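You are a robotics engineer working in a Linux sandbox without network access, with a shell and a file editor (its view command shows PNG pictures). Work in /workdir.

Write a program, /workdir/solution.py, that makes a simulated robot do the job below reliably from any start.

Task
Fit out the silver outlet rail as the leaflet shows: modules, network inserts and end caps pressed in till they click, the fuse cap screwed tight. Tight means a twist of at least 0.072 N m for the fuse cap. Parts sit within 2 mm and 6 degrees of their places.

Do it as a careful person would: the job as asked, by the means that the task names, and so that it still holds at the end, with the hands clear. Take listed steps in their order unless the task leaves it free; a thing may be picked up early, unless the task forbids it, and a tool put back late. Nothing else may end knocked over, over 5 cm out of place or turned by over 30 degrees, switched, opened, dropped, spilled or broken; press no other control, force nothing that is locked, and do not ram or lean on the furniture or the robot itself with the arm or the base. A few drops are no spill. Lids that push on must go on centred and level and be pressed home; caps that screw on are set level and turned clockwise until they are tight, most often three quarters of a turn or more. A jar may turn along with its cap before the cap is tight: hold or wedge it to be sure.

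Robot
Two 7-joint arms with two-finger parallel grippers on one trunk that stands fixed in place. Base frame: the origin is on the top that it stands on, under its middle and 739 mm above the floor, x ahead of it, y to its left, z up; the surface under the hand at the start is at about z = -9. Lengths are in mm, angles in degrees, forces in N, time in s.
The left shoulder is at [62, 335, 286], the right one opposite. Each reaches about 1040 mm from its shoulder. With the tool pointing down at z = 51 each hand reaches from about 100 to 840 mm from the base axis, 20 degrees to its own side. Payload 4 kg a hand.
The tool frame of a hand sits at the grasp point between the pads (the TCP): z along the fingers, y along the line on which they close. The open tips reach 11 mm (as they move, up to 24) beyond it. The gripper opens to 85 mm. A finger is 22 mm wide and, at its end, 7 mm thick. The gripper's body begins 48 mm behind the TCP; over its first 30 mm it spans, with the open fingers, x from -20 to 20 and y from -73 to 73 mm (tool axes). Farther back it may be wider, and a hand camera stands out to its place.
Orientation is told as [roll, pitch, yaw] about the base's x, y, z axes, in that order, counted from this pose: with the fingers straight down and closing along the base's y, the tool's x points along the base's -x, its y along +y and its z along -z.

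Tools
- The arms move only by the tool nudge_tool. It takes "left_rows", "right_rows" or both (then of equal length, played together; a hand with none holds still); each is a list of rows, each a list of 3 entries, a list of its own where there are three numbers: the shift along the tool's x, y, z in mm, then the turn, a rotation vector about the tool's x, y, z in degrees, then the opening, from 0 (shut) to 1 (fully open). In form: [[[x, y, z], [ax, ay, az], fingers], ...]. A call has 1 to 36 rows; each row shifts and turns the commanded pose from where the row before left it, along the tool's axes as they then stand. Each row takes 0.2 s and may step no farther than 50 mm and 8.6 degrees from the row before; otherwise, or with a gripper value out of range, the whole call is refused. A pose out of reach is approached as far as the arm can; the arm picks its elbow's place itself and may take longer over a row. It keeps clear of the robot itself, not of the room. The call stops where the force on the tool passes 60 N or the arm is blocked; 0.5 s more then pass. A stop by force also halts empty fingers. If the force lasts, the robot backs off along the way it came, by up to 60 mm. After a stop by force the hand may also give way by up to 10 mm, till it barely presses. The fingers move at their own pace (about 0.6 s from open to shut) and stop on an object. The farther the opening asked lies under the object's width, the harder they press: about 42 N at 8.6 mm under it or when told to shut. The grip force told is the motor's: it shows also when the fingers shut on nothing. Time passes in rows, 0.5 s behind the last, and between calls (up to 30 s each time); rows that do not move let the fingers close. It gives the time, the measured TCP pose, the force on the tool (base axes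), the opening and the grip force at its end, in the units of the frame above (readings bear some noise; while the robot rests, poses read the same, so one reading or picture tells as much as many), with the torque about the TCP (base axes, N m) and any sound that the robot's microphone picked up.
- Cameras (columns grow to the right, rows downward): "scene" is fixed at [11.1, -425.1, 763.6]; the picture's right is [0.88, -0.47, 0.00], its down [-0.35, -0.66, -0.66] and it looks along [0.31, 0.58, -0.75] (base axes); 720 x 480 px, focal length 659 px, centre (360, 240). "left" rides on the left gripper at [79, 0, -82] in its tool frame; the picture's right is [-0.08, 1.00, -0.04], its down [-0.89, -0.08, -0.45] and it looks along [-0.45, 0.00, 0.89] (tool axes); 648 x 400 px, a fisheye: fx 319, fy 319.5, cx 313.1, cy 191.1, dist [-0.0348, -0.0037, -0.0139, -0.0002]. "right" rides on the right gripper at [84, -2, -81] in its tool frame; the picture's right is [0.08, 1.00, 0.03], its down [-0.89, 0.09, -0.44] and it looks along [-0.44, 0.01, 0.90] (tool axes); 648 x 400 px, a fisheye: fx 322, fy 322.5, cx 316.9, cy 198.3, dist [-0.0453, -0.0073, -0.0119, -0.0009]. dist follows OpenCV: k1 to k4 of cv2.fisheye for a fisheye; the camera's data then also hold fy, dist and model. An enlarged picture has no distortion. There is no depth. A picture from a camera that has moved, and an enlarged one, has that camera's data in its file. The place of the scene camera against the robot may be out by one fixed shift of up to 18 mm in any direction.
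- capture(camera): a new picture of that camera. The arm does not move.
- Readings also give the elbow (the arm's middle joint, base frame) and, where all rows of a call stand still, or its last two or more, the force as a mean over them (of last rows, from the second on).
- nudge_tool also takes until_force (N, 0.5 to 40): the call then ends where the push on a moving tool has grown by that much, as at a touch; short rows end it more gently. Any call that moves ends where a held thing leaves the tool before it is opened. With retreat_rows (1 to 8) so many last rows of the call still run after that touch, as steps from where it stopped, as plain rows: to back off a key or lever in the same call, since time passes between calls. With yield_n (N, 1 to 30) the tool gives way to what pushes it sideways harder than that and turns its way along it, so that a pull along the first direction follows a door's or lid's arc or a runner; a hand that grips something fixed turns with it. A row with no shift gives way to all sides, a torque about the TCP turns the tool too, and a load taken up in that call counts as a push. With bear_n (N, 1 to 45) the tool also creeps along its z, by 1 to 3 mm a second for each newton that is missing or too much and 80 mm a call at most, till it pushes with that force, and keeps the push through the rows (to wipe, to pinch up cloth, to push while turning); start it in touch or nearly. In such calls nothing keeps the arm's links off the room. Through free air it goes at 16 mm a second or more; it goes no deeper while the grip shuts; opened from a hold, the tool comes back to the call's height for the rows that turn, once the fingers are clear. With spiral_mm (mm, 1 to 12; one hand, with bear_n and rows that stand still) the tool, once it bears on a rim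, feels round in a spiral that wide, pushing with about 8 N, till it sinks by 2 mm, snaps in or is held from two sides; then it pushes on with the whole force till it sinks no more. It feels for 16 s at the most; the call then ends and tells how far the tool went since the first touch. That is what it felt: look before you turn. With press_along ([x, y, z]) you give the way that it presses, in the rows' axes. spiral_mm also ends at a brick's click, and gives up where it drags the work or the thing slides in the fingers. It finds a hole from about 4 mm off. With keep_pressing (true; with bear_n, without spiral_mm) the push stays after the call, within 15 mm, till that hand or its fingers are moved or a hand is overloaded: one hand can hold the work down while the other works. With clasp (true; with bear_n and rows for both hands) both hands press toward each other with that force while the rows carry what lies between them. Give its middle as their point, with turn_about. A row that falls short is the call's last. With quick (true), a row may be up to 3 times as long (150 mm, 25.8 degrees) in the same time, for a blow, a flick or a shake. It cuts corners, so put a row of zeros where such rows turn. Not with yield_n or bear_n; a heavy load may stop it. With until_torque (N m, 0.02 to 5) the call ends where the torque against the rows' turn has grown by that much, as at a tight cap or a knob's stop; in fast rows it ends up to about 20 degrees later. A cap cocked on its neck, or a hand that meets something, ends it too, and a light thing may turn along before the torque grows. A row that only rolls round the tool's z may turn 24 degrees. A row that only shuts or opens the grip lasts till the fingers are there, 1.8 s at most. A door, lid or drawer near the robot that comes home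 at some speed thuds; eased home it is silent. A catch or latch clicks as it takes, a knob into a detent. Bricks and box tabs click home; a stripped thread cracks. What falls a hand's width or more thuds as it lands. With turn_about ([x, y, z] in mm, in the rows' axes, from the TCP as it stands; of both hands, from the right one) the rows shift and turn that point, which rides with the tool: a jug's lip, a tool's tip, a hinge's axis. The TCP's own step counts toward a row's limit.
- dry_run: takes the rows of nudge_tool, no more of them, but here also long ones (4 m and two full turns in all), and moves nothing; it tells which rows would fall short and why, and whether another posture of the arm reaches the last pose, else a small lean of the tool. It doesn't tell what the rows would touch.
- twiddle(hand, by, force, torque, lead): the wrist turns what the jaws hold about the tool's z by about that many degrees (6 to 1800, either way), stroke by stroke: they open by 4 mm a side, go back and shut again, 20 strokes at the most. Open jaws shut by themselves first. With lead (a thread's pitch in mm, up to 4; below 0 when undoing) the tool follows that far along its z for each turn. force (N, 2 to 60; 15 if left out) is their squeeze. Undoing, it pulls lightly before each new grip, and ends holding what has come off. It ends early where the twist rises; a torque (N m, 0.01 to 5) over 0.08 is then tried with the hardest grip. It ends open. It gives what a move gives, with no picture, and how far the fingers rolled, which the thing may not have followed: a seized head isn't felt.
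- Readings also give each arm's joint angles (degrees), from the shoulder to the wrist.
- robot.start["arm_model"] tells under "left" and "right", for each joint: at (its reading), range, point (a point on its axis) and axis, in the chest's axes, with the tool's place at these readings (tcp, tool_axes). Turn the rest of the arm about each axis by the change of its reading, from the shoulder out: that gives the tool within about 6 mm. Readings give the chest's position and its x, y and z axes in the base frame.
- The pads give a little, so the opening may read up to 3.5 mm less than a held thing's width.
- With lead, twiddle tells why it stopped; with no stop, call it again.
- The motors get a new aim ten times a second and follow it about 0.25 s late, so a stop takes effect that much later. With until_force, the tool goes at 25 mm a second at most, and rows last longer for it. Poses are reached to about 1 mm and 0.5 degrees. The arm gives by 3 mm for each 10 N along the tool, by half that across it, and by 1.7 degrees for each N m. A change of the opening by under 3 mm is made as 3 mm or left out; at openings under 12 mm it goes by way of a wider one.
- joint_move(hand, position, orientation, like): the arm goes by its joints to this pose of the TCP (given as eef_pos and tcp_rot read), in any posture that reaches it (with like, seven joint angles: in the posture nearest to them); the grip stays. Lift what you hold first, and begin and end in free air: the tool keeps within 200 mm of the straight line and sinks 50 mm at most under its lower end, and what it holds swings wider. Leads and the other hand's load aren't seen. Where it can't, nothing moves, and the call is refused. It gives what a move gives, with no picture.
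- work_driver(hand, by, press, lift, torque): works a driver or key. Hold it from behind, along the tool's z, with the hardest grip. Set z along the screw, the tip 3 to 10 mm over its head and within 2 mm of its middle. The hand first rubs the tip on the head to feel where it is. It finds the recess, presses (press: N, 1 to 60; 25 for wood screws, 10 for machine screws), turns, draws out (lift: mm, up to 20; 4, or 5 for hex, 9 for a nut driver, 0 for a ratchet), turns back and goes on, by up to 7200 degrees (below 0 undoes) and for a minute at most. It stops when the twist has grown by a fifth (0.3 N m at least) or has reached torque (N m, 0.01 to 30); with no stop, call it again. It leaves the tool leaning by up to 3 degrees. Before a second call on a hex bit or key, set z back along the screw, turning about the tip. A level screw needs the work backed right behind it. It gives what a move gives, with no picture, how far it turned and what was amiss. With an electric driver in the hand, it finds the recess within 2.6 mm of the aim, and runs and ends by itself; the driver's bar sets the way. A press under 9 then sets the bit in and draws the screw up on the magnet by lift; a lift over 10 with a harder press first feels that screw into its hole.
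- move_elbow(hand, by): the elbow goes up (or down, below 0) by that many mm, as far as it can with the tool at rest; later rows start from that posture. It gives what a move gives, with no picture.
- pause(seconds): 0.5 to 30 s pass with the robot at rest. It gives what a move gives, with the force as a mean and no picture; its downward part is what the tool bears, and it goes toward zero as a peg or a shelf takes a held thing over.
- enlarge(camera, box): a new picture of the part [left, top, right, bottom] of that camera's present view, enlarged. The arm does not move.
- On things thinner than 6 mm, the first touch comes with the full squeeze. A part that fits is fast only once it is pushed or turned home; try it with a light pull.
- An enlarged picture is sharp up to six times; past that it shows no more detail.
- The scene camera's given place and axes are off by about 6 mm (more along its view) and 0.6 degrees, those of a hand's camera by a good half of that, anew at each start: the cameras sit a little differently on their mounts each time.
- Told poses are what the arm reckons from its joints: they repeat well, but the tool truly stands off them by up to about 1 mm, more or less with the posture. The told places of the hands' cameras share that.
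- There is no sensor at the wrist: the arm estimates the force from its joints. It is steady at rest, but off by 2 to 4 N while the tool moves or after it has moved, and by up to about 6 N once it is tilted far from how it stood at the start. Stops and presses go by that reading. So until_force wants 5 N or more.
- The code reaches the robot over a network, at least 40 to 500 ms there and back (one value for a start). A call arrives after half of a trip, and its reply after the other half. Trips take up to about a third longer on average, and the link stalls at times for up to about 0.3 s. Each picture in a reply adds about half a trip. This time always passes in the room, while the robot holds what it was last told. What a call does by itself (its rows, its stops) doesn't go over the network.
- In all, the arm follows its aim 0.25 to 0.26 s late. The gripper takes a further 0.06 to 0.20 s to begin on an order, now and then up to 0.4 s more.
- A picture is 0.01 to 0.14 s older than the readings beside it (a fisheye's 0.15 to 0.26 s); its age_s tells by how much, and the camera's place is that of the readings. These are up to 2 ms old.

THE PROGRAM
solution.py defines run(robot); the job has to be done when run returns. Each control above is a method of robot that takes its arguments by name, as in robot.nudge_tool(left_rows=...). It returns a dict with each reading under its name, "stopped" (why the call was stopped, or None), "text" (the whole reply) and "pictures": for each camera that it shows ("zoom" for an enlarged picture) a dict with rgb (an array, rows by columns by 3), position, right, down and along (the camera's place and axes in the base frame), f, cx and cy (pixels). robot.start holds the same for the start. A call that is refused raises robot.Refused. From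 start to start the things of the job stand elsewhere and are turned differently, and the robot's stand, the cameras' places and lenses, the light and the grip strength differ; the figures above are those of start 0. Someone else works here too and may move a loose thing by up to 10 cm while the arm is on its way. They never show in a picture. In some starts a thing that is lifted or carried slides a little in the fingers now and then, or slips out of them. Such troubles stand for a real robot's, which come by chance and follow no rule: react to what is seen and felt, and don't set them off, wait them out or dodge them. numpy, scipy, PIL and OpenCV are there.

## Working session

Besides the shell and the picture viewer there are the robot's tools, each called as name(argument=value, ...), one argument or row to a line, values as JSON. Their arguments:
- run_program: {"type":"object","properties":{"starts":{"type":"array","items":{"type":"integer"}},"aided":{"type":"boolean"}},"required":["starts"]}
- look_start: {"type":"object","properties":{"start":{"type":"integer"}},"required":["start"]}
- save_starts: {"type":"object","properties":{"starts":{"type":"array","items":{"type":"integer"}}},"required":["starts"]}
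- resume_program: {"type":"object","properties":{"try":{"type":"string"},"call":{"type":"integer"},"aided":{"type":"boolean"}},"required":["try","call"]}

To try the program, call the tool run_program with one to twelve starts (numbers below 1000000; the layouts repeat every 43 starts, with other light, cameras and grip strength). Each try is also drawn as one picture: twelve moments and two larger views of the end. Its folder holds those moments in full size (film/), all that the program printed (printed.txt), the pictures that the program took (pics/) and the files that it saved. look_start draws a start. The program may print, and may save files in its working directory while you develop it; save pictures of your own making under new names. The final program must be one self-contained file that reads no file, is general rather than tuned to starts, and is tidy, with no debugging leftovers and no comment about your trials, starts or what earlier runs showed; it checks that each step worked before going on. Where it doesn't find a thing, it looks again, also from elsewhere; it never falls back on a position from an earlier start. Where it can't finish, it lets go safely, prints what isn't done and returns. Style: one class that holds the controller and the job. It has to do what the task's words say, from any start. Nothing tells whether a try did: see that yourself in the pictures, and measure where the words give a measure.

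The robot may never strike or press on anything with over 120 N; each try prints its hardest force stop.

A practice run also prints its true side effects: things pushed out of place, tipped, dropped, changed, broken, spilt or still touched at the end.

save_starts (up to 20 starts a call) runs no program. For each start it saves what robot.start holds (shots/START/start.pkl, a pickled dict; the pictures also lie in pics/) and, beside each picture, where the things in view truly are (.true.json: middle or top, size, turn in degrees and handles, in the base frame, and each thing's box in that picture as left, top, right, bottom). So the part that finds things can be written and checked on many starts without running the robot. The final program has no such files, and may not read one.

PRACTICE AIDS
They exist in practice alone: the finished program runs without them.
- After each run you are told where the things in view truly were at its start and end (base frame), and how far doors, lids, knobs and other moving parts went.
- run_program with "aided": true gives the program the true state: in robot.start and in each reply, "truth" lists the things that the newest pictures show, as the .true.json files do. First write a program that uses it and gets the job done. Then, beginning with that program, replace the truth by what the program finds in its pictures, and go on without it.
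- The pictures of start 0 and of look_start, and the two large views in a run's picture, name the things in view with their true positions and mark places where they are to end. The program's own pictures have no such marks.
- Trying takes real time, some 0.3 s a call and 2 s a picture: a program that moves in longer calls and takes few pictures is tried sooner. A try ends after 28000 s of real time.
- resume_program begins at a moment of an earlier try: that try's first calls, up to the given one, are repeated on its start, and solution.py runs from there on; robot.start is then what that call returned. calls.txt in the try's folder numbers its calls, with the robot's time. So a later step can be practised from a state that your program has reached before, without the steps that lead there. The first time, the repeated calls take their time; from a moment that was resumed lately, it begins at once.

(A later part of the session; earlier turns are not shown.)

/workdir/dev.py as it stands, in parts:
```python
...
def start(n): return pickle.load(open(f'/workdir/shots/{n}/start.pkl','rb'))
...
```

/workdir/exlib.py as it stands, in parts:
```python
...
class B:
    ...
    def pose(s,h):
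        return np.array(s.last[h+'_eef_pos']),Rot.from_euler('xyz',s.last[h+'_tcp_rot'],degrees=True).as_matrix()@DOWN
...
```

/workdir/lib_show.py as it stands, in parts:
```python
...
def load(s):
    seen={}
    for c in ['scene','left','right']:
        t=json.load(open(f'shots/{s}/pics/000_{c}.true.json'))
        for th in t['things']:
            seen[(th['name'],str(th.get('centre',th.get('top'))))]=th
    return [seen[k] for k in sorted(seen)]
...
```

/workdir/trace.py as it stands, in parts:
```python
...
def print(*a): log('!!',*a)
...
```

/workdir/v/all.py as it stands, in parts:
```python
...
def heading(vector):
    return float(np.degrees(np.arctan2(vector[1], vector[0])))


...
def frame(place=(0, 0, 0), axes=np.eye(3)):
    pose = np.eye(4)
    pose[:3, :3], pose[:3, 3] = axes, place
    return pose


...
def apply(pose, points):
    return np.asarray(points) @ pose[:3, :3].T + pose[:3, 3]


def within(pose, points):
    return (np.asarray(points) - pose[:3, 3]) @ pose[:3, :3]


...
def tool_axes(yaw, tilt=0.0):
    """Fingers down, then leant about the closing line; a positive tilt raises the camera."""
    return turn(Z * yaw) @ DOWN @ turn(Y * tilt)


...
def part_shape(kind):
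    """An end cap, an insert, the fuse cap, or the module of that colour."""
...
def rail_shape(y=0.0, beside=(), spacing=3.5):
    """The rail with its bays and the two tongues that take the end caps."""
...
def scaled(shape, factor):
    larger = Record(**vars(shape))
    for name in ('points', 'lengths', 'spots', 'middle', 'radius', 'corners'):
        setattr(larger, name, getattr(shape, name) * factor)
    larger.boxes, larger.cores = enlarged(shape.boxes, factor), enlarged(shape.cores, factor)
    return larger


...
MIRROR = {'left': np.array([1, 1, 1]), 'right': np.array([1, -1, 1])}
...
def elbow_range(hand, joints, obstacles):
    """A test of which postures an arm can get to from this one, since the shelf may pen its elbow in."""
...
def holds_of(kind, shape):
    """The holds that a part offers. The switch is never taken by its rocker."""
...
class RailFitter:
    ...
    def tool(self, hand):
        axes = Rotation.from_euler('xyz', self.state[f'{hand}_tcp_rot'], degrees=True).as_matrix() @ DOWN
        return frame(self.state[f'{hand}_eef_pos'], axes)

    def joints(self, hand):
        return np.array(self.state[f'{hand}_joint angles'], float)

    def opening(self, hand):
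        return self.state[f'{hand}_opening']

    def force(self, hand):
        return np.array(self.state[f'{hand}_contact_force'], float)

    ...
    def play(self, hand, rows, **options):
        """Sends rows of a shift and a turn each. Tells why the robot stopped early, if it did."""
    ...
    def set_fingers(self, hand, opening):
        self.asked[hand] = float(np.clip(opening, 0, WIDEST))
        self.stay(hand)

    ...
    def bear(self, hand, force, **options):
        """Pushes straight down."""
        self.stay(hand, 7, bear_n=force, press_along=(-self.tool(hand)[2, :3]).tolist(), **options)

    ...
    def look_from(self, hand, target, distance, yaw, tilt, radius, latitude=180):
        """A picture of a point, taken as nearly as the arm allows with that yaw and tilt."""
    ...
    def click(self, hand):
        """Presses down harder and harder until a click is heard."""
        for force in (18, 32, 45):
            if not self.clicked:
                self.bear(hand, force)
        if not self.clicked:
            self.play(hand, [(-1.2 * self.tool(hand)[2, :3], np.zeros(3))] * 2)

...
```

```bash
cd /workdir && cat trace.py t_drift.py st.py ed.py lg.sh pic.py build.py; ls runs | tail -20
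```

```text
import pickle,time,sys
np.set_printoptions(precision=2,suppress=True,linewidth=200)
LOG=open('log.txt','w',buffering=1)
import builtins,traceback
def log(*a): builtins.print(*a,file=LOG)
_command=RailFitter.command
CALLS=[0]
def command(self,control,**a):
    h=a.get('hand') or ('left' if 'left_rows' in a else 'right' if 'right_rows' in a else getattr(self,'_h','left')); self._h=h
    f=sys._getframe(1); names=[]
    while f and len(names)<6:
        if f.f_code.co_name not in('play','steer','stay','<lambda>'): names.append(f.f_code.co_name)
        f=f.f_back
    CALLS[0]+=1
    opts={k:(len(v) if k.endswith('rows') else v) for k,v in a.items() if k not in('hand','position','orientation','like','press_along')}
    try: r=_command(self,control,**a)
    except Setback as e:
        log('#%d REFUSED'%CALLS[0],control,h,e,np.round(a.get('like',0)),self.joints(h).round()); raise
    l=self.state
    extra=[x.split("; the commanded")[0].replace("the force on the tool changed by as much as was asked","touch")[:200] for x in l['text'].split('\n') if not x.startswith(('time','left_','right_','chest','left joints','right joints','stops so far','hardest'))]
    log('#%d %.0fs'%(CALLS[0],l['time']),'<'.join(names[:2]),control[:5],h[0],*['%s=%s'%(k.replace('left_','').replace('right_',''),v) for k,v in opts.items()],l[h+'_eef_pos'],l[h+'_tcp_rot'],'F',l[h+'_contact_force'],'op',l[h+'_opening'],
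        *(['q',self.joints(h).round().astype(int),'dq %.0f'%abs(self.joints(h)-a['like']).max()] if 'like' in a else []),*(['T',l[h+'_torque']] if control=='twiddle' or 'until_torque' in a else []),extra or '')
    return r
RailFitter.command=command
def true_board(T):
    bd=[t for t in T if 'board' in t['name']][0]; s=bd['size'][0]/540
    return frame([*bd['centre'][:2],bd['foot_top_z'][0]+6*s],turn(Z*bd['yaw'])),s
def kind_of(name):
    if 'end cap' in name: return 'end cap'
    if 'insert' in name: return 'insert'
    if name=='fuse cap': return name
    if 'module' in name: return name.split()[0]
class Spy:
    def __init__(s,r): s.r=r; s.start=r.start; s.Refused=r.Refused; s.n=0; s.truth=[]
    def __getattr__(s,k):
        def call(**a):
            o=getattr(s.r,k)(**a); s.n+=1
            if k=='enlarge': s.truth=o.get('truth') or []
            return o
        return call
def tr(self,kind,c):
    T=[t for t in self.robot.truth if kind_of(t['name'])==kind or t['name']==kind]
    if not T: return ''
    t=min(T,key=lambda t:np.linalg.norm(t['centre']-c)); return 'err %s tilt %s yaw %s'%((c-t['centre']).round(1),t['tilt'],t['yaw'])
def wrap(name,after=None,before=None):
    f=getattr(RailFitter,name)
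    def g(self,*a,**k):
        try: b=before(self,*a) if before else None
        except Exception as e: b=None; log('HOOK',name,repr(e))
        o=f(self,*a,**k)
        try:
            if after: after(self,o,b,*a)
        except Exception as e: log('HOOK',name,repr(e))
        return o
    g.__code__=g.__code__.replace(co_name='play'); setattr(RailFitter,name,g)
_judge=judge; LAST=[]
def judge(*a,**k):
    o=_judge(*a,**k); LAST.append(o); del LAST[:-20]; return o
def js(n=4): return ' '.join('%.2f/%.2f/%d'%(j.edges,j.colours,j.weight) for j in LAST[:n])
clear=lambda *a:LAST.clear()
wrap('resight',lambda s,o,b,p,v:log('  @%d resight'%s.robot.n,p.kind,js(),'moved %.1f %.1f'%differing(p.shape,p.pose,o.pose),'tilt %.0f'%angle_between(Z,o.pose[:3,2]),tr(s,p.kind,apply(o.pose,p.shape.middle))),clear)
wrap('grip_seen',lambda s,o,b,h,p,g,v:log('  @%d grip'%s.robot.n,p.kind,js(2),len(LAST),'best %.2f'%max(j.edges for j in LAST),'d',(apply(inverse(o),p.shape.middle)-apply(inverse(g),p.shape.middle)).round(1),turn_of(o[:3,:3].T@g[:3,:3]).round(1),tr(s,p.kind,apply(s.tool(h)@inverse(o),p.shape.middle))),clear)
wrap('refit_rail',lambda s,o,b,*a:log('  @%d rail'%s.robot.n,js(2),'d',within(b,s.rail[:3,3]).round(1),'yaw %.2f'%heading(s.rail[:3,0]),tr(s,'outlet rail',apply(s.rail,Z*17*s.scale))),lambda s,*a:(clear(),s.rail.copy())[1])
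wrap('next_carry',lambda s,o,b,*a:log('  plan %.0fs'%(time.process_time()-b),o[0].kind,o[1].hand,'seat' if o[1].seat else 'detour','press' if o[1].presses else '','w %.0f cost %.1f'%(o[1].hold.width,o[1].cost),'lean %.0f>%.0f'%tuple(angle_between((p@o[1].grip)[:3,2],-Z) for p in (o[0].pose,o[1].end)),'tilt %.0f>%.0f'%tuple(angle_between(p[:3,2],Z) for p in (o[0].pose,o[1].end))),lambda *a:time.process_time())
wrap('line_up',lambda s,o,b,p,pl:log('  home',o[:3,3].round(1),'mouth %.1f'%(o[2,3]+pl.seat.entry)))
wrap('come_over',lambda s,o,b,*a:log('  home',o[1][:3,3].round(1)))
wrap('spot',lambda s,o,b,*a:log('  @%d spot %.0fs'%(s.robot.n,time.process_time()-b[1]),*['%s %s t%.0f%s;'%(p.kind,apply(p.pose,p.shape.middle).round().astype(int),angle_between(Z,p.pose[:3,2]),'' if p.certain else '?') if p.known else p.kind+' NONE;' for p in b[0]]),lambda s,*a:([p for p in s.parts if not(p.known or p.seat)],time.process_time()))
def snap(s,seat):
    import resource; log('== @%d'%s.robot.n,seat.kind,'%.0fs'%s.state['time'],*(['%dMB'%(resource.getrusage(0).ru_maxrss/1e3)] if seat.kind=='end cap' else []))
    d={k:v for k,v in vars(s).items() if k not in('robot','attainable','state','parts','memo')}
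    d['parts']=[Record(**{k:v for k,v in vars(p).items() if k not in('holds','shape','failures')},failures=[]) for p in s.parts]; d.pop('bare_rail')
    d['state']={k:v for k,v in s.state.items() if k not in('pictures','truth')}
    pickle.dump(cvt(d),open('s%04d.pkl'%s.robot.n,'wb'))
def cvt(d): return d
wrap('advance',None,snap)
VIEWS=[]
def keep(s,v,b,*a):
    VIEWS.append((s.robot.n,v.camera,v.told,v.pose,v.grey,v.blind,s.tool(v.camera),s.opening(v.camera),s.robot.truth)); pickle.dump(VIEWS,open('views.pkl','wb'))
wrap('photo',keep)
_print=print
def print(*a): log('!!',*a)
def run(robot):
    try: RailFitter(Spy(robot)).fit_out()
    except BaseException as e: log('CRASH',traceback.format_exc(limit=-4)); builtins.print('CRASH',repr(e)[:100])
def run(robot):
    np.set_printoptions(precision=1,suppress=True,linewidth=200)
    b=RailFitter.__new__(RailFitter); b.robot=robot; b.state=robot.start; b.asked={'right':32.5,'left':85}; b.load={'left':[],'right':[]}; b.clicked=False; h='right'
    b.command=lambda c,**a:(setattr(b,'state',{**b.state,**getattr(robot,c)(**a)}),b.state['stopped'])[1]
    def say(t): print(t,'%.0f'%b.state['time'],b.joints(h),b.state[h+'_elbow'][2],'LEANT'*('leant' in b.state['text']))
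    say('start'); T=b.tool(h); z=b.state[h+'_elbow'][2]
    def fix(): b.command('move_elbow',hand=h,by=z-b.state[h+'_elbow'][2]-1); say('fix %s'%(b.tool(h)-T)[:3,3])
    b.stay(h,30); say('stay')
    b.move(h,[T@yawed(90)]); say('roll+90')
    b.move(h,[T]); say('back')
    b.play(h,[(np.zeros(3),Z*22.5)]*4); say('fast+90')
    b.play(h,[(np.zeros(3),Z*-22.5)]*4); say('back')
    b.command('twiddle',hand=h,by=40,force=25,torque=0.1,lead=1); say('tw40')
    b.move(h,[T]); say('back')
    try: fix()
    except Exception as e: print(e)
    b.command('twiddle',hand=h,by=90,force=25,torque=0.1,lead=1); say('tw90')
    b.move(h,[T]); say('back')
    try: fix()
    except Exception as e: print(e)
from fake import *
def restore(run,n):
    k=int(run.split('start')[1]); f=Fake(k if k<87 else k%43); b=RailFitter(f); d=pickle.load(open('runs/%s/s%04d.pkl'%(run,n),'rb'))
    vars(b).update(d); b.bare_rail=scaled(rail_shape(),b.scale)
    for p in b.parts: p.shape=scaled(part_shape(p.kind),b.scale); p.holds=holds_of(p.kind,p.shape)
    for h in MIRROR: f.q[h]=b.joints(h); f.op[h]=b.opening(h)
    b.attainable={h:elbow_range(h,b.joints(h),b.room) for h in MIRROR}
    return f,b
def sub(f,*pairs):
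    p='/workdir/src/'+f if not f.startswith('/') else f; t=open(p).read()
    for a,b in zip(pairs[::2],pairs[1::2]):
        assert t.count(a)==1,(t.count(a),a); t=t.replace(a,b)
    open(p,'w').write(t)
def func(f,name,new):
    """replaces a whole def"""
    import re
    p='/workdir/src/'+f; L=open(p).read().split('\n')
    i=[k for k,l in enumerate(L) if re.match(r'\s*def %s\('%name,l)]; assert len(i)==1,(name,i); i=i[0]
    ind=len(L[i])-len(L[i].lstrip()); j=i+1
    while j<len(L) and (not L[j].strip() or len(L[j])-len(L[j].lstrip())>ind): j+=1
    while not L[j-1].strip(): j-=1
    new=new.strip('\n').split('\n') if new.strip() else []
    if not new:
        while j<len(L)-1 and not L[j].strip(): j+=1
    open(p,'w').write('\n'.join(L[:i]+new+L[j:]))
#!/bin/bash
# lg.sh run from to [width]
sed -n "$2,$3p" runs/$1/log.txt | sed -E 's/ nudge / /; s/rows=/r/; s/until_force=9/UF/; s/stopped in row/row/; s/ \((left|right) hand\)//; s/, /,/g; s/\.[0-9]([],])/\1/g; s/  +/ /g' | cut -c1-${4:-170}
"""pic.py rundir out cols scale call..: montage of the pictures taken at these call numbers"""
import sys,glob,os
from mont import mont
def files(d):
    calls=[int(l.split()[0]) for l in open(d+'/calls.txt') if 'enlarge' in l]
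    fs=sorted(glob.glob(d+'/pics/*_zoom.png'),key=lambda f:int(os.path.basename(f).split('_')[0]))
    return dict(zip(calls,fs))
if __name__=='__main__':
    m=files(sys.argv[1]); mont([m[int(c)] for c in sys.argv[5:]],sys.argv[2],int(sys.argv[3]),float(sys.argv[4]),1.6)
"""build.py [dev file ...]: concatenates src/*.py and dev add-ons into solution.py"""
import glob,sys
parts=[open(f).read().strip('\n') for f in sorted(glob.glob('src/*.py'))]
text=''
for p in parts: text+=(('\n\n' if p.startswith('    ') else '\n\n\n') if text else '')+p
text+='\n'
for f in sys.argv[1:]: text+='\n\n'+open(f).read()
open('solution.py','w').write(text); compile(text,'solution.py','exec'); print(text.count('\n'),'lines')
026_start2
026_start3
026_start49
026_start55
026_start58
027_start0
027_start2
027_start3
027_start49
027_start55
027_start58
028_start103
029_start100
029_start101
029_start102
029_start104
029_start105
029_start107
029_start110
030_start102
```

```bash
cd /workdir && grep -n "^== @" runs/029_start104/log.txt | tail -22; grep -n "^== @" runs/029_start102/log.txt | tail -14
```

```text
307:== @268 fuse cap 622s
317:== @276 fuse cap 640s
329:== @286 fuse cap 660s
344:== @299 fuse cap 700s
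354:== @307 fuse cap 717s
365:== @316 insert 736s
389:== @339 insert 784s
404:== @352 insert 813s
427:== @371 insert 847s
452:== @395 insert 917s
471:== @412 insert 953s
492:== @429 end cap 994s 342MB
516:== @450 end cap 1036s 342MB
524:== @456 end cap 1047s 342MB
548:== @479 end cap 1094s 342MB
600:== @522 end cap 1210s 342MB
628:== @549 end cap 1274s 342MB
644:== @563 end cap 1301s 342MB
675:== @590 end cap 1357s 342MB
687:== @600 end cap 1374s 342MB
699:== @610 end cap 1391s 342MB
712:== @620 end cap 1407s 342MB
685:== @604 end cap 1179s 341MB
725:== @635 end cap 1220s 341MB
774:== @676 end cap 1285s 341MB
837:== @731 end cap 1396s 341MB
885:== @771 end cap 1467s 341MB
933:== @811 end cap 1536s 341MB
992:== @862 end cap 1636s 341MB
1038:== @905 end cap 1728s 341MB
1050:== @915 end cap 1744s 341MB
1060:== @923 fuse cap 1754s
1076:== @937 fuse cap 1785s
1086:== @945 fuse cap 1800s
1104:== @961 end cap 1849s 341MB
1119:== @975 end cap 1872s 341MB
```

```bash
cd /workdir && ./lg.sh 029_start104 600 700 200
```

```text
== @522 end cap 1210s 342MB
#463 1212s move<travel l r7 [401,59,141] [0,-26,89] F [2,0,-1] op 54.0 
#464 1217s move<travel l r15 [404,201,88] [-0,52,89] F [-0,0,1] op 54.0 
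 @526 resight end cap 0.81/0.92/312 0.81/0.90/346 0.81/0.92/312 moved 0.8 180.0 tilt 180 err [ 0.2 0.4 -0] tilt 180 yaw -90.0
 plan 9s end cap right detour w 17 cost 4.5 lean 45>45 tilt 180>90
#465 1228s set_fingers<pick r r1 [234,-429,218] [-1,-13,149] F [0,-0,1] op 32.0 
#466 1230s assume<swing joint l [599,283,182] [33,55,160] F [-0,0,-0] op 54.0 q [-66 73 -76 107 20 21 44] dq 1 
#467 1232s assume<swing joint l [429,612,102] [28,11,-157] F [0,-1,0] op 54.0 q [-87 52 -51 98 10 47 22] dq 1 
#468 1235s assume<swing joint l [114,753,203] [13,-10,-96] F [1,1,0] op 54.0 q [-106 32 -24 88 -1 72 1] dq 2 
#469 1238s assume<swing joint r [268,-39,254] [-19,4,-152] F [0,-3,-0] op 32.0 q [ -2 8 -44 115 -16 52 -5] dq 2 
#470 1242s assume<swing joint r [343,83,268] [-5,25,-141] F [-0,-0,-0] op 32.0 q [ 29 16 -36 105 22 38 -37] dq 3 
#471 1244s assume<swing joint r [444,122,282] [-17,29,-177] F [-1,0,-2] op 32.0 q [ 45 22 -15 95 32 36 -72] dq 1 
#472 1247s assume<swing joint r [526,161,330] [-36,31,147] F [-1,-0,-1] op 32.0 q [ 63 27 8 86 40 33 -105] dq 0 
#473 1249s assume<swing joint r [418,109,154] [-8,37,164] F [1,0,-0] op 32.0 q [ 62 38 -11 98 62 51 -126] dq 2 
#474 1251s assume<swing joint r [339,91,91] [0,45,-179] F [0,-0,-0] op 32.0 q [ 60 49 -32 110 85 69 -149] dq 2 
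#475 1252s move<travel r r2 [339,91,91] [0,45,180] F [1,0,-1] op 32.0 
 @538 resight end cap 0.74/0.94/108 0.77/0.95/104 moved 1.2 0.5 tilt 180 err [ 1.1 -0.5 -0] tilt 180 yaw -90.0
#476 1255s move<pick r r3 [391,90,86] [-0,44,179] F [-1,1,-1] op 32.0 
#477 1257s feel<pick r r8 UF [390,90,45] [0,44,179] F [-0,0,-0] op 32.0 
#478 1258s set_fingers<pick r r1 [390,90,46] [0,44,179] F [-0,0,-0] op 17.2 
#479 1260s move<pick r r3 [390,90,87] [0,44,179] F [0,1,-2] op 17.2 
#480 1264s move<travel r r19 [410,70,101] [0,-45,119] F [-1,-2,3] op 17.2 
 @544 grip end cap 0.55/0.93/33 0.68/0.91/43 17 best 0.68 d [-0.6 -0.2 0] [-0.2 -1.9 0] err [-0.5 1.6 -0] tilt 90 yaw -150.0
#481 1266s move<set_down r r1 [410,69,78] [0,-43,120] F [-1,-1,3] op 17.2 
#482 1269s feel<set_down r r9 UF [411,69,39] [-0,-43,120] F [-1,-3,10] op 17.2 
#483 1270s relax<let_go r r2 [411,69,39] [-0,-43,120] F [-1,-0,6] op 17.2 
#484 1272s set_fingers<let_go r r1 [411,68,39] [-0,-43,120] F [-1,-3,4] op 23.6 
#485 1274s move<withdraw r r4 [410,68,92] [-0,-43,119] F [-1,-2,0] op 23.6 
== @549 end cap 1274s 342MB
 plan 2s end cap right detour w 17 cost 4.0 lean 45>45 tilt 90>0
#486 1277s set_fingers<pick r r1 [410,68,91] [-0,-43,120] F [-1,-2,0] op 32.4 
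#487 1281s move<travel r r17 [360,154,91] [-0,45,119] F [1,-1,-1] op 32.4 
 @552 resight end cap 0.80/0.94/102 0.66/0.94/84 moved 3.8 0.2 tilt 90 err [-0.3 -1.1 -0] tilt 90 yaw -150.0
#488 1283s move<pick r r3 [388,109,76] [0,45,119] F [3,-0,-0] op 32.4 
#489 1286s feel<pick r r8 UF [388,109,36] [0,45,119] F [1,-1,0] op 32.4 
#490 1287s set_fingers<pick r r1 [388,109,36] [-0,45,119] F [1,-0,0] op 17.2 
#491 1288s move<pick r r3 [388,109,77] [0,44,119] F [0,-1,-3] op 17.2 
#492 1293s move<travel r r17 [404,82,110] [0,-45,120] F [-1,-2,2] op 17.2 
 @558 grip end cap 0.78/0.97/86 0.78/0.97/86 2 best 0.78 d [0.8 0.3 0] [-0.1 0.4 0] err [-0.8 -0.4 -0] tilt 0 yaw -149.0
#493 1294s move<set_down r r1 [402,83,86] [-0,-45,120] F [-2,-3,2] op 17.2 
#494 1297s feel<set_down r r9 UF [402,83,47] [-0,-45,120] F [-2,-3,8] op 17.2 
#495 1298s relax<let_go r r2 [403,82,47] [-0,-45,120] F [-2,-2,4] op 17.2 
#496 1299s set_fingers<let_go r r1 [403,82,47] [-0,-45,120] F [-2,-2,3] op 23.6 
#497 1301s move<withdraw r r3 [403,81,92] [-0,-45,120] F [-1,-3,1] op 23.6 
== @563 end cap 1301s 342MB
 plan 1s end cap right seat press w 48 cost 1.8 lean 0>0 tilt 0>0
#498 1303s set_fingers<pick r r1 [403,81,91] [-0,-45,120] F [-1,-3,1] op 63.6 
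#499 1305s assume<swing joint r [460,270,348] [-59,-24,163] F [-3,-2,1] op 63.6 q [ 4 57 -78 83 41 22 -102] dq 2 
#500 1312s assume<swing joint r [404,204,179] [-4,31,-89] F [-1,-2,2] op 63.6 q [ 12 59 -70 84 47 46 9] dq 2 
#501 1318s assume<swing joint r [393,88,85] [0,0,29] F [0,-0,0] op 63.6 q [ 20 62 -64 84 57 71 118] dq 1 
#502 1319s move<travel r r2 [393,87,84] [-0,-0,30] F [1,-0,0] op 63.6 
 @569 resight end cap 0.77/0.94/149 0.57/0.94/103 moved 1.4 0.5 tilt 0 err [-0.1 -0.4 -1] tilt 0 yaw -150.0
#503 1321s move<pick r r2 [393,87,78] [-0,0,30] F [0,-2,0] op 63.6 
#504 1324s feel<pick r r9 UF [393,87,36] [0,0,29] F [1,-1,1] op 63.6 
#505 1325s set_fingers<pick r r1 [393,87,36] [0,0,29] F [1,-0,2] op 48.4 
#506 1327s move<pick r r3 [394,87,77] [-0,0,29] F [0,-0,-0] op 48.4 
#507 1330s move<travel r r11 [252,-48,100] [0,0,82] F [1,-0,-1] op 48.4 
 @575 grip end cap 0.69/0.82/82 0.51/0.85/64 2 best 0.69 d [ 1.7 0.4 -1] [-0.1 4.3 0] err [-0.7 -3. -0] tilt 0 yaw -97.0
 @575 rail 0.76/0.81/255 0.77/0.81/255 d [-0. 0.2 0. ] yaw -97.77 err [ 0.2 -0.8 -0] tilt 0 yaw -98.0
 home [253.5 -46.5 37] mouth 57.6
#508 1332s move<set_in r r1 [253,-48,100] [-0,-4,82] F [0,-1,0] op 48.4 
#509 1335s feel<sink r r9 UF [253,-49,59] [-0,-4,82] F [1,-3,1] op 48.4 
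#510 1336s settle<set_in r r2 [253,-48,60] [-0,-4,82] F [1,-7,1] op 48.4 
#511 1337s settle<set_in r r2 [253,-48,59] [-0,-4,82] F [0,-9,2] op 48.4 
#512 1338s settle<set_in r r2 [253,-47,59] [-0,-3,82] F [-0,-12,1] op 48.4 
#513 1340s feel<sink r r11 UF [252,-47,57] [-0,-3,82] F [0,-2,1] op 48.4 ['row 4: touch']
#514 1344s bear<set_in r r7 bear_n=8 spiral_mm=3 [252,-47,47] [0,-3,82] F [1,-2,1] op 48.4 ['the right tool went since the first touch: [-0,0,-10]','row 7: it sank and bears again,or is held from two 
#515 1346s bear<click r r7 bear_n=18 [252,-47,46] [-0,-2,82] F [0,-4,16] op 48.4 
#516 1349s bear<click r r7 bear_n=32 [252,-47,44] [-0,-2,82] F [-1,-6,29] op 48.4 
#517 1351s bear<click r r7 bear_n=45 [252,-47,43] [-1,-2,82] F [-3,-8,45] op 48.4 
#518 1352s click<set_in r r2 [252,-47,43] [-2,-2,82] F [-4,-7,47] op 48.4 
#519 1353s relax<let_go r r2 [252,-46,44] [-0,-2,82] F [-0,1,13] op 48.4 
#520 1355s set_fingers<let_go r r1 [252,-46,44] [-1,-2,82] F [0,-1,0] op 54.4 
#521 1356s move<withdraw r r3 [251,-50,84] [-0,-3,82] F [1,0,-1] op 54.4 
#522 1357s move<withdraw r r1 [252,-46,87] [-0,-2,82] F [1,-0,-0] op 54.4 
== @590 end cap 1357s 342MB
#523 1359s set_fingers<come_over r r1 [252,-46,87] [-0,-2,82] F [1,-0,-0] op 0.0 
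#524 1360s move<travel r r2 [254,-44,98] [0,-0,82] F [1,-2,-1] op 0.0 
 home [253.4 -44.1 68. ]
#525 1363s feel<sink r r9 UF [253,-44,73] [0,0,82] F [0,-2,2] op 0.0 ['row 9: touch']
#526 1365s bear<click r r7 bear_n=18 [251,-43,72] [0,-0,82] F [-2,-4,16] op 0.0 
#527 1367s bear<click r r7 bear_n=32 [251,-43,71] [0,-0,82] F [-4,-8,30] op 0.0 
#528 1370s bear<click r r7 bear_n=45 [251,-43,71] [-0,-0,82] F [-5,-11,45] op 0.0 
#529 1371s click<press_home r r2 [251,-43,71] [-0,-0,82] F [-5,-12,51] op 0.0 
#530 1372s relax<press_home r r2 [251,-43,72] [0,-0,82] F [0,-1,11] op 0.0 
#531 1373s move<withdraw r r2 [252,-45,86] [0,-0,82] F [2,-0,-1] op 0.0 
#532 1374s move<withdraw r r1 [252,-43,91] [0,-0,82] F [0,-2,-0] op 0.0 
== @600 end cap 1374s 342MB
#533 1375s set_fingers<come_over r r1 [252,-43,91] [0,0,82] F [0,-2,-0] op 0.0 
#534 1377s move<travel r r2 [253,-44,98] [-0,-0,81] F [1,-0,-1] op 0.0 
 home [253.4 -44.1 68. ]
#535 1379s feel<sink r r9 UF [253,-44,72] [-0,-0,81] F [1,-1,3] op 0.0 ['row 9: touch']
#536 1381s bear<click r r7 bear_n=18 [252,-43,71] [-0,-0,81] F [0,-4,17] op 0.0 
#537 1384s bear<click r r7 bear_n=32 [252,-43,71] [-0,-0,81] F [-2,-7,31] op 0.0 
#538 1386s bear<click r r7 bear_n=45 [252,-43,71] [-0,-0,81] F [-3,-9,44] op 0.0 
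#539 1387s click<press_home r r2 [252,-43,71] [-0,-0,81] F [-3,-10,49] op 0.0 
#540 1388s relax<press_home r r2 [252,-43,72] [-0,-0,81] F [2,0,11] op 0.0 
#541 1390s move<withdraw r r2 [252,-46,87] [0,-0,82] F [0,-1,-1] op 0.0 
#542 1391s move<withdraw r r1 [253,-43,90] [-0,-0,82] F [1,-2,-1] op 0.0 
== @610 end cap 1391s 342MB
#543 1392s set_fingers<come_over r r1 [252,-42,90] [-0,-0,82] F [2,-2,-1] op 0.0 
```

```bash
cd /workdir && grep -n "enlarge" runs/029_start104/calls.txt | tail -12 | cut -c1-100; python pic.py runs/029_start104 /tmp/a.png 1 1.0 575; cat mont.py | head -30
```

```text
538:538 1252.8 s enlarge
544:544 1264.8 s enlarge
552:552 1281.5 s enlarge
558:558 1293.0 s enlarge
569:569 1319.5 s enlarge
575:575 1330.0 s enlarge
622:622 1409.8 s enlarge
627:627 1427.2 s enlarge
631:631 1442.1 s enlarge
637:637 1450.8 s enlarge
641:641 1456.8 s enlarge
643:643 1459.6 s enlarge
import cv2,numpy as np,sys
def mont(files,out,cols=2,scale=1.0,gain=1.0):
    ims=[cv2.imread(f) if isinstance(f,str) else f for f in files]
    h=max(i.shape[0] for i in ims);w=max(i.shape[1] for i in ims)
    ims=[cv2.copyMakeBorder(i,0,h-i.shape[0],0,w-i.shape[1],cv2.BORDER_CONSTANT) for i in ims]
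    while len(ims)%cols: ims.append(np.zeros_like(ims[0]))
    m=np.vstack([np.hstack(ims[i:i+cols]) for i in range(0,len(ims),cols)])
    if scale!=1: m=cv2.resize(m,None,fx=scale,fy=scale,interpolation=cv2.INTER_AREA if scale<1 else cv2.INTER_CUBIC)
    if gain!=1: m=np.clip(m*gain,0,255).astype(np.uint8)
    cv2.imwrite(out,m)
if __name__=='__main__':
    mont(sys.argv[5:],sys.argv[1],int(sys.argv[2]),float(sys.argv[3]),float(sys.argv[4]))
```

View /tmp/a.png

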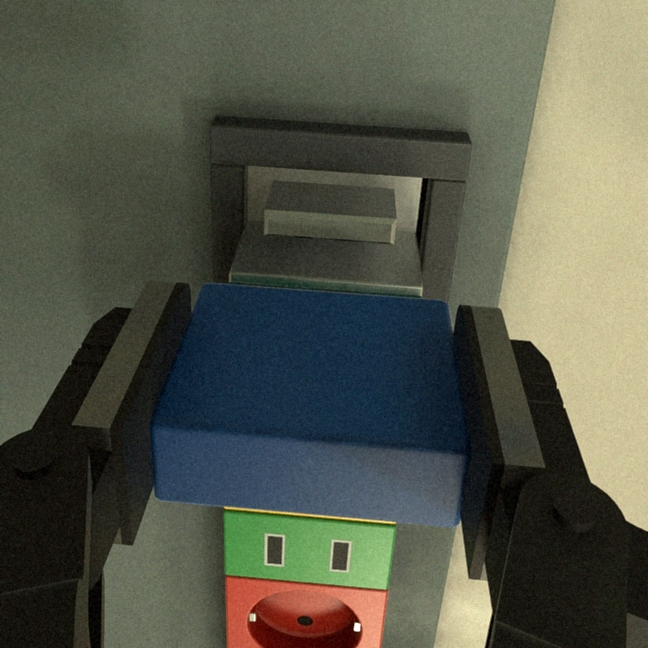

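```bash
cd /workdir && cat > t_cap.py <<'E'
def run(robot):
    np.set_printoptions(precision=1,suppress=True,linewidth=200)
    b=RailFitter.__new__(RailFitter); b.robot=robot; b.state=robot.start; h='right'; b.asked={'right':b.opening(h)-12,'left':85}; b.load={'left':[],'right':[]}; b.clicked=False
    T=b.tool(h)
    def say(t): print(t,within(frame(T[:3,3],tool_axes(heading(-T[:3,0]))),b.tool(h)[:3,3]),b.force(h)@T[:3,:3],b.state[h+'_tcp_rot'],b.clicked,(b.state['stopped'] or '')[:80])
    say('start')
    down=(-b.tool(h)[2,:3]).tolist()
    for d in (1,1,1,-1,-1,-1,-1,-1,-1,1,1,1):
        b.play(h,[(Y*d/2,np.zeros(3))]*2+[(np.zeros(3),np.zeros(3))],bear_n=8,press_along=down); say('y%d'%d)
    b.click(h); say('click')
E
python build.py t_cap.py
```

```text
2007 lines
```

resume_program(
  try="029_start104",
  call=582,
)

```text
start 104: the program ran to its end; ended at 1369 s after 16 calls; force stops 0; side effects: pw end is still touched; picture: runs/031_start104/film.png
truly, at the start (base frame, mm): black switch module middle [373.0, -11.0, 17.0], turned 167.0 degrees; grey fuse module middle [498.0, 209.0, 16.0], turned 72.0 degrees; white mains module middle [436.0, 39.0, 19.0], turned 174.0 degrees; white mains module middle [335.0, 74.0, 19.0], turned -122.0 degrees; red backup module middle [358.0, 272.0, 19.0], turned 10.0 degrees; green charger module middle [357.0, 131.0, 19.0], turned -80.0 degrees; yellow video module middle [372.0, 206.0, 19.0], turned -155.0 degrees; teal data module middle [496.0, 125.0, 13.0], turned -179.0 degrees; fuse cap middle [330.0, 10.0, 16.0], turned 33.0 degrees; network insert middle [310.0, -101.0, 11.0], turned 106.0 degrees; blue end cap middle [517.0, 357.0, 7.0], turned -143.0 degrees; network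 insert middle [420.0, -187.0, 5.0], turned -43.0 degrees; blue end cap middle [192.0, -167.0, 7.0], turned -97.0 degrees; outlet rail leaflet middle [624.0, 61.0, 131.0], turned -99.0 degrees; outlet kit board middle [342.0, 100.0, 6.0], turned -98.0 degrees; outlet rail middle [272.0, 109.0, 19.0], turned -98.0 degrees
truly, at the end (base frame, mm): black switch module middle [291.0, 235.0, 31.0], turned -98.0 degrees; grey fuse module middle [287.0, 207.0, 30.0], turned 82.0 degrees; white mains module middle [277.0, 131.0, 30.0], turned -97.0 degrees; white mains module middle [282.0, 173.0, 30.0], turned -97.0 degrees; red backup module middle [271.0, 90.0, 30.0], turned 83.0 degrees; green charger module middle [267.0, 55.0, 30.0], turned -98.0 degrees; yellow video module middle [263.0, 27.0, 30.0], turned -98.0 degrees; teal data module middle [258.0, -7.0, 30.0], turned 83.0 degrees; fuse cap middle [287.0, 207.0, 50.0], turned 114.0 degrees; network insert middle [248.0, -6.0, 45.0], turned 82.0 degrees; blue end cap middle [294.0, 260.0, 26.0], turned 82.0 degrees; network insert middle [269.0, -9.0, 45.0], turned 82.0 degrees; blue end cap middle [253.0, -39.0, 30.0], turned -98.0 degrees; outlet rail middle [274.0, 110.0, 19.0], turned -98.0 degrees; outlet kit board middle [342.0, 100.0, 6.0], turned -98.0 degrees; teal t-shirt middle [266.0, -310.0, 39.0], its own corners (two of the hem, then the upper outer ends) [[395.0, -371.0, 0.0], [263.0, -328.0, -1.0], [361.0, -245.0, 1.0], [324.0, -397.0, -1.0]], the middle of its top edge [129.0, -282.0, 7.0], 13% lying open
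start [0. 0. 0.] [ 2.  -2.  -1.3] [0.0, -3.1, 82.0] False stopped in row 7 (right hand): it sank and bears again, or is held from two side
y1 [0.  0.1 0.2] [ 2.1 -3.  -8.6] [-0.2, -3.1, 82.0] False 
y1 [-0.   0.4  0.7] [ 3.  -5.  -8.7] [-0.4, -3.0, 82.0] False 
y1 [-0.1  0.7  1. ] [ 2.4 -4.9 -6.2] [-0.4, -2.9, 81.9] False 
y-1 [-0.3  0.7  1.2] [ 1.9 -2.9 -8.7] [-0.3, -2.9, 81.9] False 
y-1 [-0.3  0.7  1.5] [ 2.4 -1.5 -9.1] [-0.1, -2.8, 81.9] False 
y-1 [-0.1  0.7  1.9] [ 1.   0.4 -6.4] [0.1, -2.7, 81.9] False 
y-1 [-0.1  0.4  2.1] [ 1.   0.2 -6.6] [0.1, -2.7, 82.0] False 
y-1 [-0.3 -0.1  2.3] [ 1.7  1.7 -6.9] [0.2, -2.6, 82.0] False 
y-1 [-0.4 -0.4  2.5] [ 2.5  3.6 -7.8] [0.2, -2.6, 82.0] False 
y1 [-0.3 -0.5  2.6] [ 1.7  2.2 -7.4] [0.1, -2.6, 82.0] False 
y1 [-0.3 -0.5  2.6] [ 1.   0.8 -7.2] [0.0, -2.6, 82.0] False 
y1 [-0.4 -0.4  2.7] [ 1.9 -1.3 -7.3] [-0.2, -2.6, 82.0] False 
click [-0.5  0.6  3.7] [  6.4   3.5 -50.7] [-2.1, -2.8, 82.1] False
```

```bash
cd /workdir && cat > t_res.py <<'E'
import pickle
def resumed(robot,run,n):
    np.set_printoptions(precision=1,suppress=True,linewidth=200)
    b=RailFitter.__new__(RailFitter); d=pickle.load(open('/workdir/runs/%s/s%04d.pkl'%(run,n),'rb'))
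    vars(b).update(d); b.bare_rail=scaled(rail_shape(),b.scale); b.robot=robot; b.memo={}
    k=int(run.split('start')[1]); s0=pickle.load(open('/workdir/shots/%d/start.pkl'%k,'rb'))
    b.state={**s0,**robot.start}; robot.start['pictures']=s0['pictures']
    for p in b.parts: p.shape=scaled(part_shape(p.kind),b.scale); p.holds=holds_of(p.kind,p.shape)
    b.attainable={h:elbow_range(h,b.joints(h),b.room) for h in MIRROR}
    return b
E
cat > t_cap.py <<'E'
def run(robot):
    b=resumed(robot,'029_start104',590); h='right'
    seat=b.seats[-1]; P=apply(b.rail,seat.place); y=heading(b.rail[:3,0])
    b.set_fingers(h,85)
    for i,(a,t) in enumerate([(180,-35),(90,-35),(-90,-35),(0,55),(135,-30)]):
        try:
            v=b.look_from(h,P+8*Z,170,y+a,t,40,40); cv2.imwrite('v%d.png'%i,v.rgb[...,::-1]); print(i,within(b.rail,v.pose[:3,3]))
        except Setback as e: print(i,e)
E
python build.py t_res.py t_cap.py
```

```text
2017 lines
```

save_starts(
  starts=[102,104],
)

```text
shots/102: start.pkl, pics/000_scene.true.json, pics/000_right.true.json, pics/000_left.true.json
shots/104: start.pkl, pics/000_scene.true.json, pics/000_right.true.json, pics/000_left.true.json
```

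resume_program(
  try="029_start104",
  call=590,
)

```text
start 104: the program ran to its end; ended at 1414 s after 22 calls; force stops 0; side effects: none; picture: runs/033_start104/film.png
truly, at the start (base frame, mm): black switch module middle [373.0, -11.0, 17.0], turned 167.0 degrees; grey fuse module middle [498.0, 209.0, 16.0], turned 72.0 degrees; white mains module middle [436.0, 39.0, 19.0], turned 174.0 degrees; white mains module middle [335.0, 74.0, 19.0], turned -122.0 degrees; red backup module middle [358.0, 272.0, 19.0], turned 10.0 degrees; green charger module middle [357.0, 131.0, 19.0], turned -80.0 degrees; yellow video module middle [372.0, 206.0, 19.0], turned -155.0 degrees; teal data module middle [496.0, 125.0, 13.0], turned -179.0 degrees; fuse cap middle [330.0, 10.0, 16.0], turned 33.0 degrees; network insert middle [310.0, -101.0, 11.0], turned 106.0 degrees; blue end cap middle [517.0, 357.0, 7.0], turned -143.0 degrees; network insert middle [420.0, -187.0, 5.0], turned -43.0 degrees; blue end cap middle [192.0, -167.0, 7.0], turned -97.0 degrees; outlet rail leaflet middle [624.0, 61.0, 131.0], turned -99.0 degrees; outlet kit board middle [342.0, 100.0, 6.0], turned -98.0 degrees; outlet rail middle [272.0, 109.0, 19.0], turned -98.0 degrees
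truly, at the end (base frame, mm): black switch module middle [291.0, 235.0, 32.0], turned -98.0 degrees; grey fuse module middle [287.0, 207.0, 30.0], turned 82.0 degrees; white mains module middle [277.0, 131.0, 30.0], turned -97.0 degrees; white mains module middle [282.0, 173.0, 30.0], turned -97.0 degrees; red backup module middle [271.0, 90.0, 30.0], turned 82.0 degrees; green charger module middle [267.0, 55.0, 30.0], turned -98.0 degrees; yellow video module middle [263.0, 27.0, 30.0], turned -98.0 degrees; teal data module middle [258.0, -7.0, 30.0], turned 83.0 degrees; fuse cap middle [287.0, 207.0, 50.0], turned 114.0 degrees; network insert middle [247.0, -6.0, 45.0], turned 82.0 degrees; blue end cap middle [294.0, 260.0, 26.0], turned 82.0 degrees; network insert middle [269.0, -9.0, 45.0], turned 82.0 degrees; blue end cap middle [253.0, -39.0, 30.0], turned -98.0 degrees; outlet rail middle [274.0, 110.0, 19.0], turned -98.0 degrees; outlet kit board middle [342.0, 100.0, 6.0], turned -98.0 degrees; teal t-shirt middle [266.0, -310.0, 39.0], its own corners (two of the hem, then the upper outer ends) [[395.0, -371.0, 0.0], [263.0, -328.0, -1.0], [361.0, -245.0, 1.0], [324.0, -397.0, -1.0]], the middle of its top edge [129.0, -282.0, 7.0], 13% lying open
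0 [273.6  47.  115.5]
1 [  66.3 -101.   117. ]
2 [150.3 132.2 116.6]
3 [219.3  56.6 191.3]
4 [213.2 -61.  155.5]
```

```bash
cd /workdir && python mont.py /tmp/a.png 2 0.9 1.8 runs/033_start104/v{0,1,2,4}.png
```

```text
(no output)
```

View /tmp/a.png

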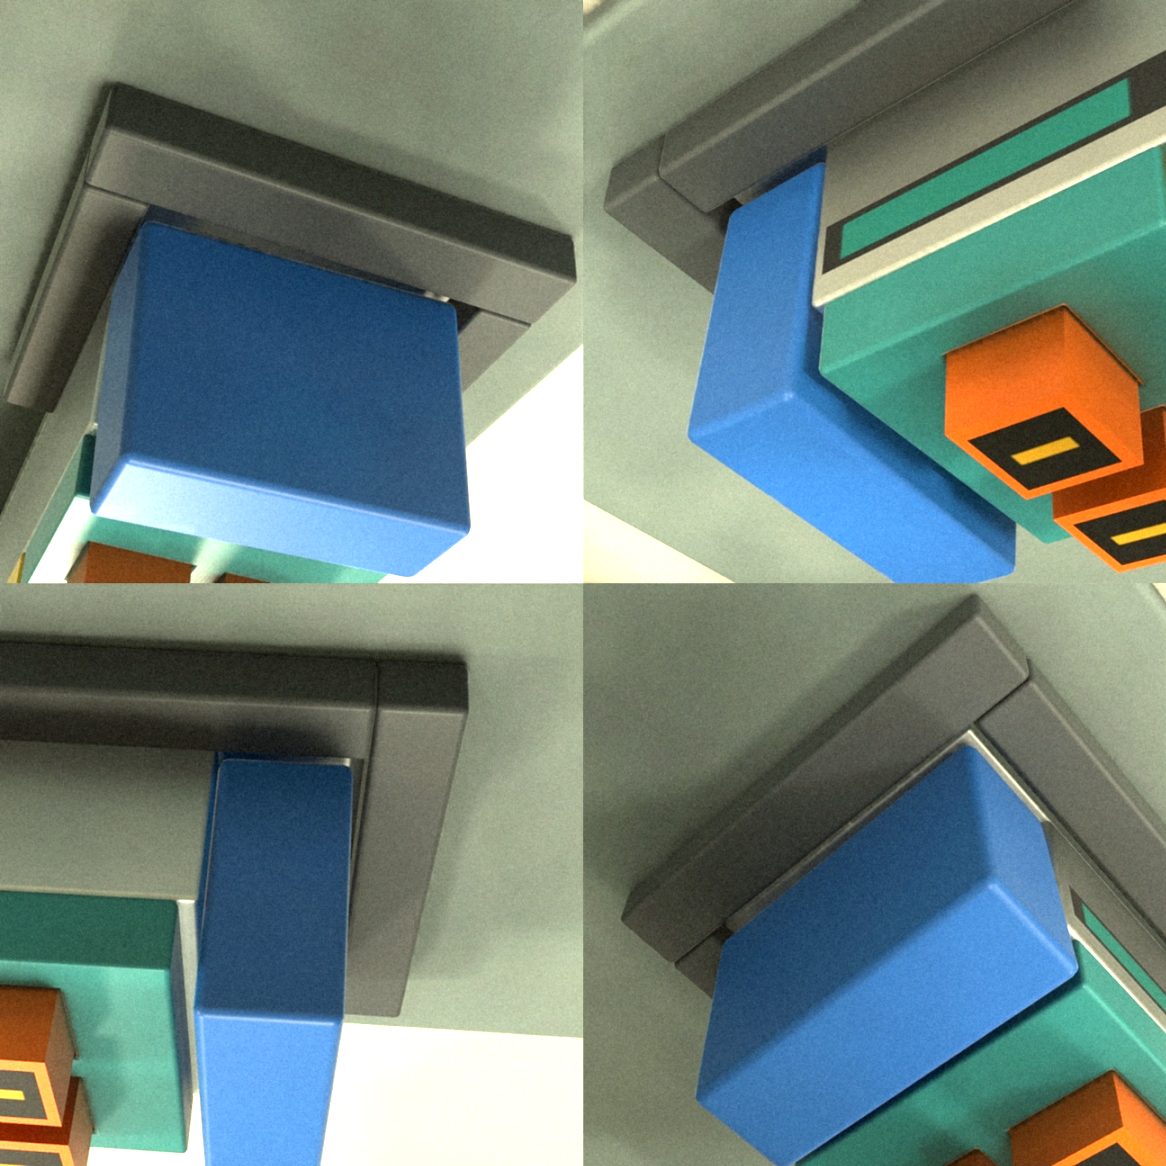

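```bash
cd /workdir && cat > t_cap.py <<'E'
def run(robot):
    b=resumed(robot,'029_start104',563); h='right'; b.asked[h]=b.opening(h)-12; b.clicked=False
    T=b.tool(h); R=frame(T[:3,3],b.rail[:3,:3])
    def say(t): print(t,within(R,b.tool(h)[:3,3]),b.force(h)@R[:3,:3],b.state[h+'_tcp_rot'],b.clicked,(b.state['stopped'] or '')[:80])
    say('start')
    b.bear(h,18); say('18')
    down=(-b.tool(h)[2,:3]).tolist(); y=b.rail[:3,1]@T[:3,:3]
    for d in (6,-6,-6,6):
        b.play(h,[(y*d/6,np.zeros(3))]*6+[(np.zeros(3),np.zeros(3))]*2,bear_n=12,press_along=down); say('y%d'%d)
    b.click(h); say('click')
E
python build.py t_res.py t_cap.py
```

```text
2019 lines
```

resume_program(
  try="029_start104",
  call=582,
)

```text
start 104: the program ran to its end; ended at 1361 s after 7 calls; force stops 0; side effects: pw end is still touched; picture: runs/034_start104/film.png
truly, at the start (base frame, mm): black switch module middle [373.0, -11.0, 17.0], turned 167.0 degrees; grey fuse module middle [498.0, 209.0, 16.0], turned 72.0 degrees; white mains module middle [436.0, 39.0, 19.0], turned 174.0 degrees; white mains module middle [335.0, 74.0, 19.0], turned -122.0 degrees; red backup module middle [358.0, 272.0, 19.0], turned 10.0 degrees; green charger module middle [357.0, 131.0, 19.0], turned -80.0 degrees; yellow video module middle [372.0, 206.0, 19.0], turned -155.0 degrees; teal data module middle [496.0, 125.0, 13.0], turned -179.0 degrees; fuse cap middle [330.0, 10.0, 16.0], turned 33.0 degrees; network insert middle [310.0, -101.0, 11.0], turned 106.0 degrees; blue end cap middle [517.0, 357.0, 7.0], turned -143.0 degrees; network insert middle [420.0, -187.0, 5.0], turned -43.0 degrees; blue end cap middle [192.0, -167.0, 7.0], turned -97.0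 degrees; outlet rail leaflet middle [624.0, 61.0, 131.0], turned -99.0 degrees; outlet kit board middle [342.0, 100.0, 6.0], turned -98.0 degrees; outlet rail middle [272.0, 109.0, 19.0], turned -98.0 degrees
truly, at the end (base frame, mm): black switch module middle [291.0, 235.0, 32.0], turned -98.0 degrees; grey fuse module middle [287.0, 207.0, 30.0], turned 82.0 degrees; white mains module middle [276.0, 131.0, 30.0], turned -97.0 degrees; white mains module middle [282.0, 173.0, 30.0], turned -97.0 degrees; red backup module middle [271.0, 90.0, 30.0], turned 83.0 degrees; green charger module middle [266.0, 55.0, 30.0], turned -98.0 degrees; yellow video module middle [263.0, 27.0, 30.0], turned -98.0 degrees; teal data module middle [258.0, -7.0, 30.0], turned 83.0 degrees; fuse cap middle [286.0, 207.0, 50.0], turned 114.0 degrees; network insert middle [247.0, -6.0, 45.0], turned 82.0 degrees; blue end cap middle [294.0, 259.0, 26.0], turned 82.0 degrees; network insert middle [268.0, -9.0, 45.0], turned 82.0 degrees; blue end cap middle [253.0, -39.0, 26.0], turned -98.0 degrees; outlet rail middle [274.0, 110.0, 19.0], turned -98.0 degrees; outlet kit board middle [342.0, 100.0, 6.0], turned -98.0 degrees; teal t-shirt middle [266.0, -310.0, 39.0], its own corners (two of the hem, then the upper outer ends) [[395.0, -371.0, 0.0], [263.0, -328.0, -1.0], [361.0, -245.0, 1.0], [324.0, -397.0, -1.0]], the middle of its top edge [129.0, -282.0, 7.0], 13% lying open
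start [0. 0. 0.] [2.  2.  1.2] [0.0, -3.1, 82.0] False stopped in row 7 (right hand): it sank and bears again, or is held from two side
18 [-0.   0.  -1.3] [ 4.4  1.2 16. ] [-0.2, -2.9, 82.0] False 
y6 [-0.4  0.8 -2.1] [ 3.1 -8.  10.2] [0.7, -2.7, 82.0] False 
y-6 [-0.2  0.3 -2.7] [ 3.  1. 12.] [-0.2, -2.6, 82.0] False 
y-6 [-0.3 -0.7 -3.2] [ 2.4  9.7 10.9] [-1.0, -2.5, 82.0] False 
y6 [-0.4 -0.6 -4. ] [ 1.5 -0.6 11.3] [0.0, -2.4, 81.9] False 
click [-0.6 -0.1 -7.7] [ 3.5  0.7 28.2] [-0.1, -2.3, 82.0] True
```

```bash
cd /workdir && cat runs/030_start102/printed.txt; grep -n "twidd" runs/029_start104/log.txt | cut -c1-330 | head -4;  grep -n "twidd" runs/029_start104/log.txt | cut -c1-400 | tail -3
```

```text
start 545 [ 21.8  59.8 -79.6 122.6  68.2  66.2  19.7] 502.9 
stay 552 [ 21.8  59.8 -79.5 122.6  68.2  66.2  19.7] 502.9 
roll+90 555 [ 25.9  47.3 -64.9 122.9  59.1  50.7 -60.9] 575.0 
back 558 [ 21.8  60.5 -80.2 122.4  68.6  67.1  19.3] 499.0 
fast+90 560 [ 42.3  33.5 -35.7 122.9  34.5  34.  -17.6] 639.1 LEANT
back 562 [ 23.1  54.3 -73.1 122.5  64.5  58.9  42.9] 536.0 LEANT
tw40 567 [ 28.2  43.7 -59.  122.7  54.1  46.1  13.1] 594.0 
back 568 [ 26.6  46.4 -63.2 122.6  57.8  49.6  30.9] 580.0 
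fix [ 0.1  0.4 -0.6] 570 [ 21.9  59.6 -79.1 122.5  68.1  65.8  20.4] 504.1 
tw90 577 [ 36.4  36.1 -44.4 123.1  42.1  37.2 -44. ] 627.9 
back 580 [ 25.6  48.  -65.7 122.5  59.3  51.9  29.2] 572.1 
fix [0.4 0.3 0. ] 582 [ 21.9  59.4 -79.  122.3  67.8  65.8  20.5] 504.9 
244:#185 505s screw_tight<advance twidd l by=90 force=25 torque=0.1 lead=1 [285.8, 205.4, 74.2] [0.2, -0.2, -98.3] F [1.1, -1.7, -0.3] op 31.6 T [0.13, 0.23, -0.13] ['fingers rolled: 90.0', 'strokes: 2']
255:#194 524s screw_tight<advance twidd l by=90 force=25 torque=0.1 lead=1 [285.5, 205.4, 73.7] [0.1, 0.2, 171.8] F [2.1, -2.0, 0.0] op 31.2 T [0.2, 0.38, -0.17] ['fingers rolled: 90.0', 'strokes: 2']
265:#202 542s screw_tight<advance twidd l by=90 force=25 torque=0.1 lead=1 [286.3, 205.6, 73.7] [-0.1, 0.0, 81.7] F [1.6, -1.0, -0.6] op 31.2 T [-0.04, 0.31, -0.15] ['fingers rolled: 90.0', 'strokes: 2']
279:#214 564s screw_tight<advance twidd l by=90 force=25 torque=0.1 lead=1 [286.0, 205.1, 74.0] [0.1, -0.4, -8.1] F [1.5, -1.0, -0.2] op 31.2 T [0.01, 0.31, -0.21] ['fingers rolled: 90.0', 'strokes: 2']
342:#267 698s screw_tight<advance twidd l by=90 force=25 torque=0.1 lead=1 [285.8, 205.3, 73.5] [0.0, 0.1, -98.5] F [0.3, -1.6, 0.4] op 31.2 T [0.08, 0.13, -0.04] ['fingers rolled: 90.0', 'strokes: 2']
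352:#275 716s screw_tight<advance twidd l by=90 force=25 torque=0.1 lead=1 [286.2, 204.7, 74.0] [-0.2, 0.1, 171.6] F [1.9, -0.3, 0.9] op 31.2 T [0.07, 0.26, -0.14] ['fingers rolled: 90.0', 'strokes: 2']
363:#284 735s screw_tight<advance twidd l by=90 force=25 torque=0.1 lead=1 [286.1, 205.0, 73.0] [0.2, -0.1, 81.3] F [1.1, -0.5, 0.8] op 31.2 T [0.03, 0.11, -0.12] ['fingers rolled: 90.0', 'strokes: 2']
```

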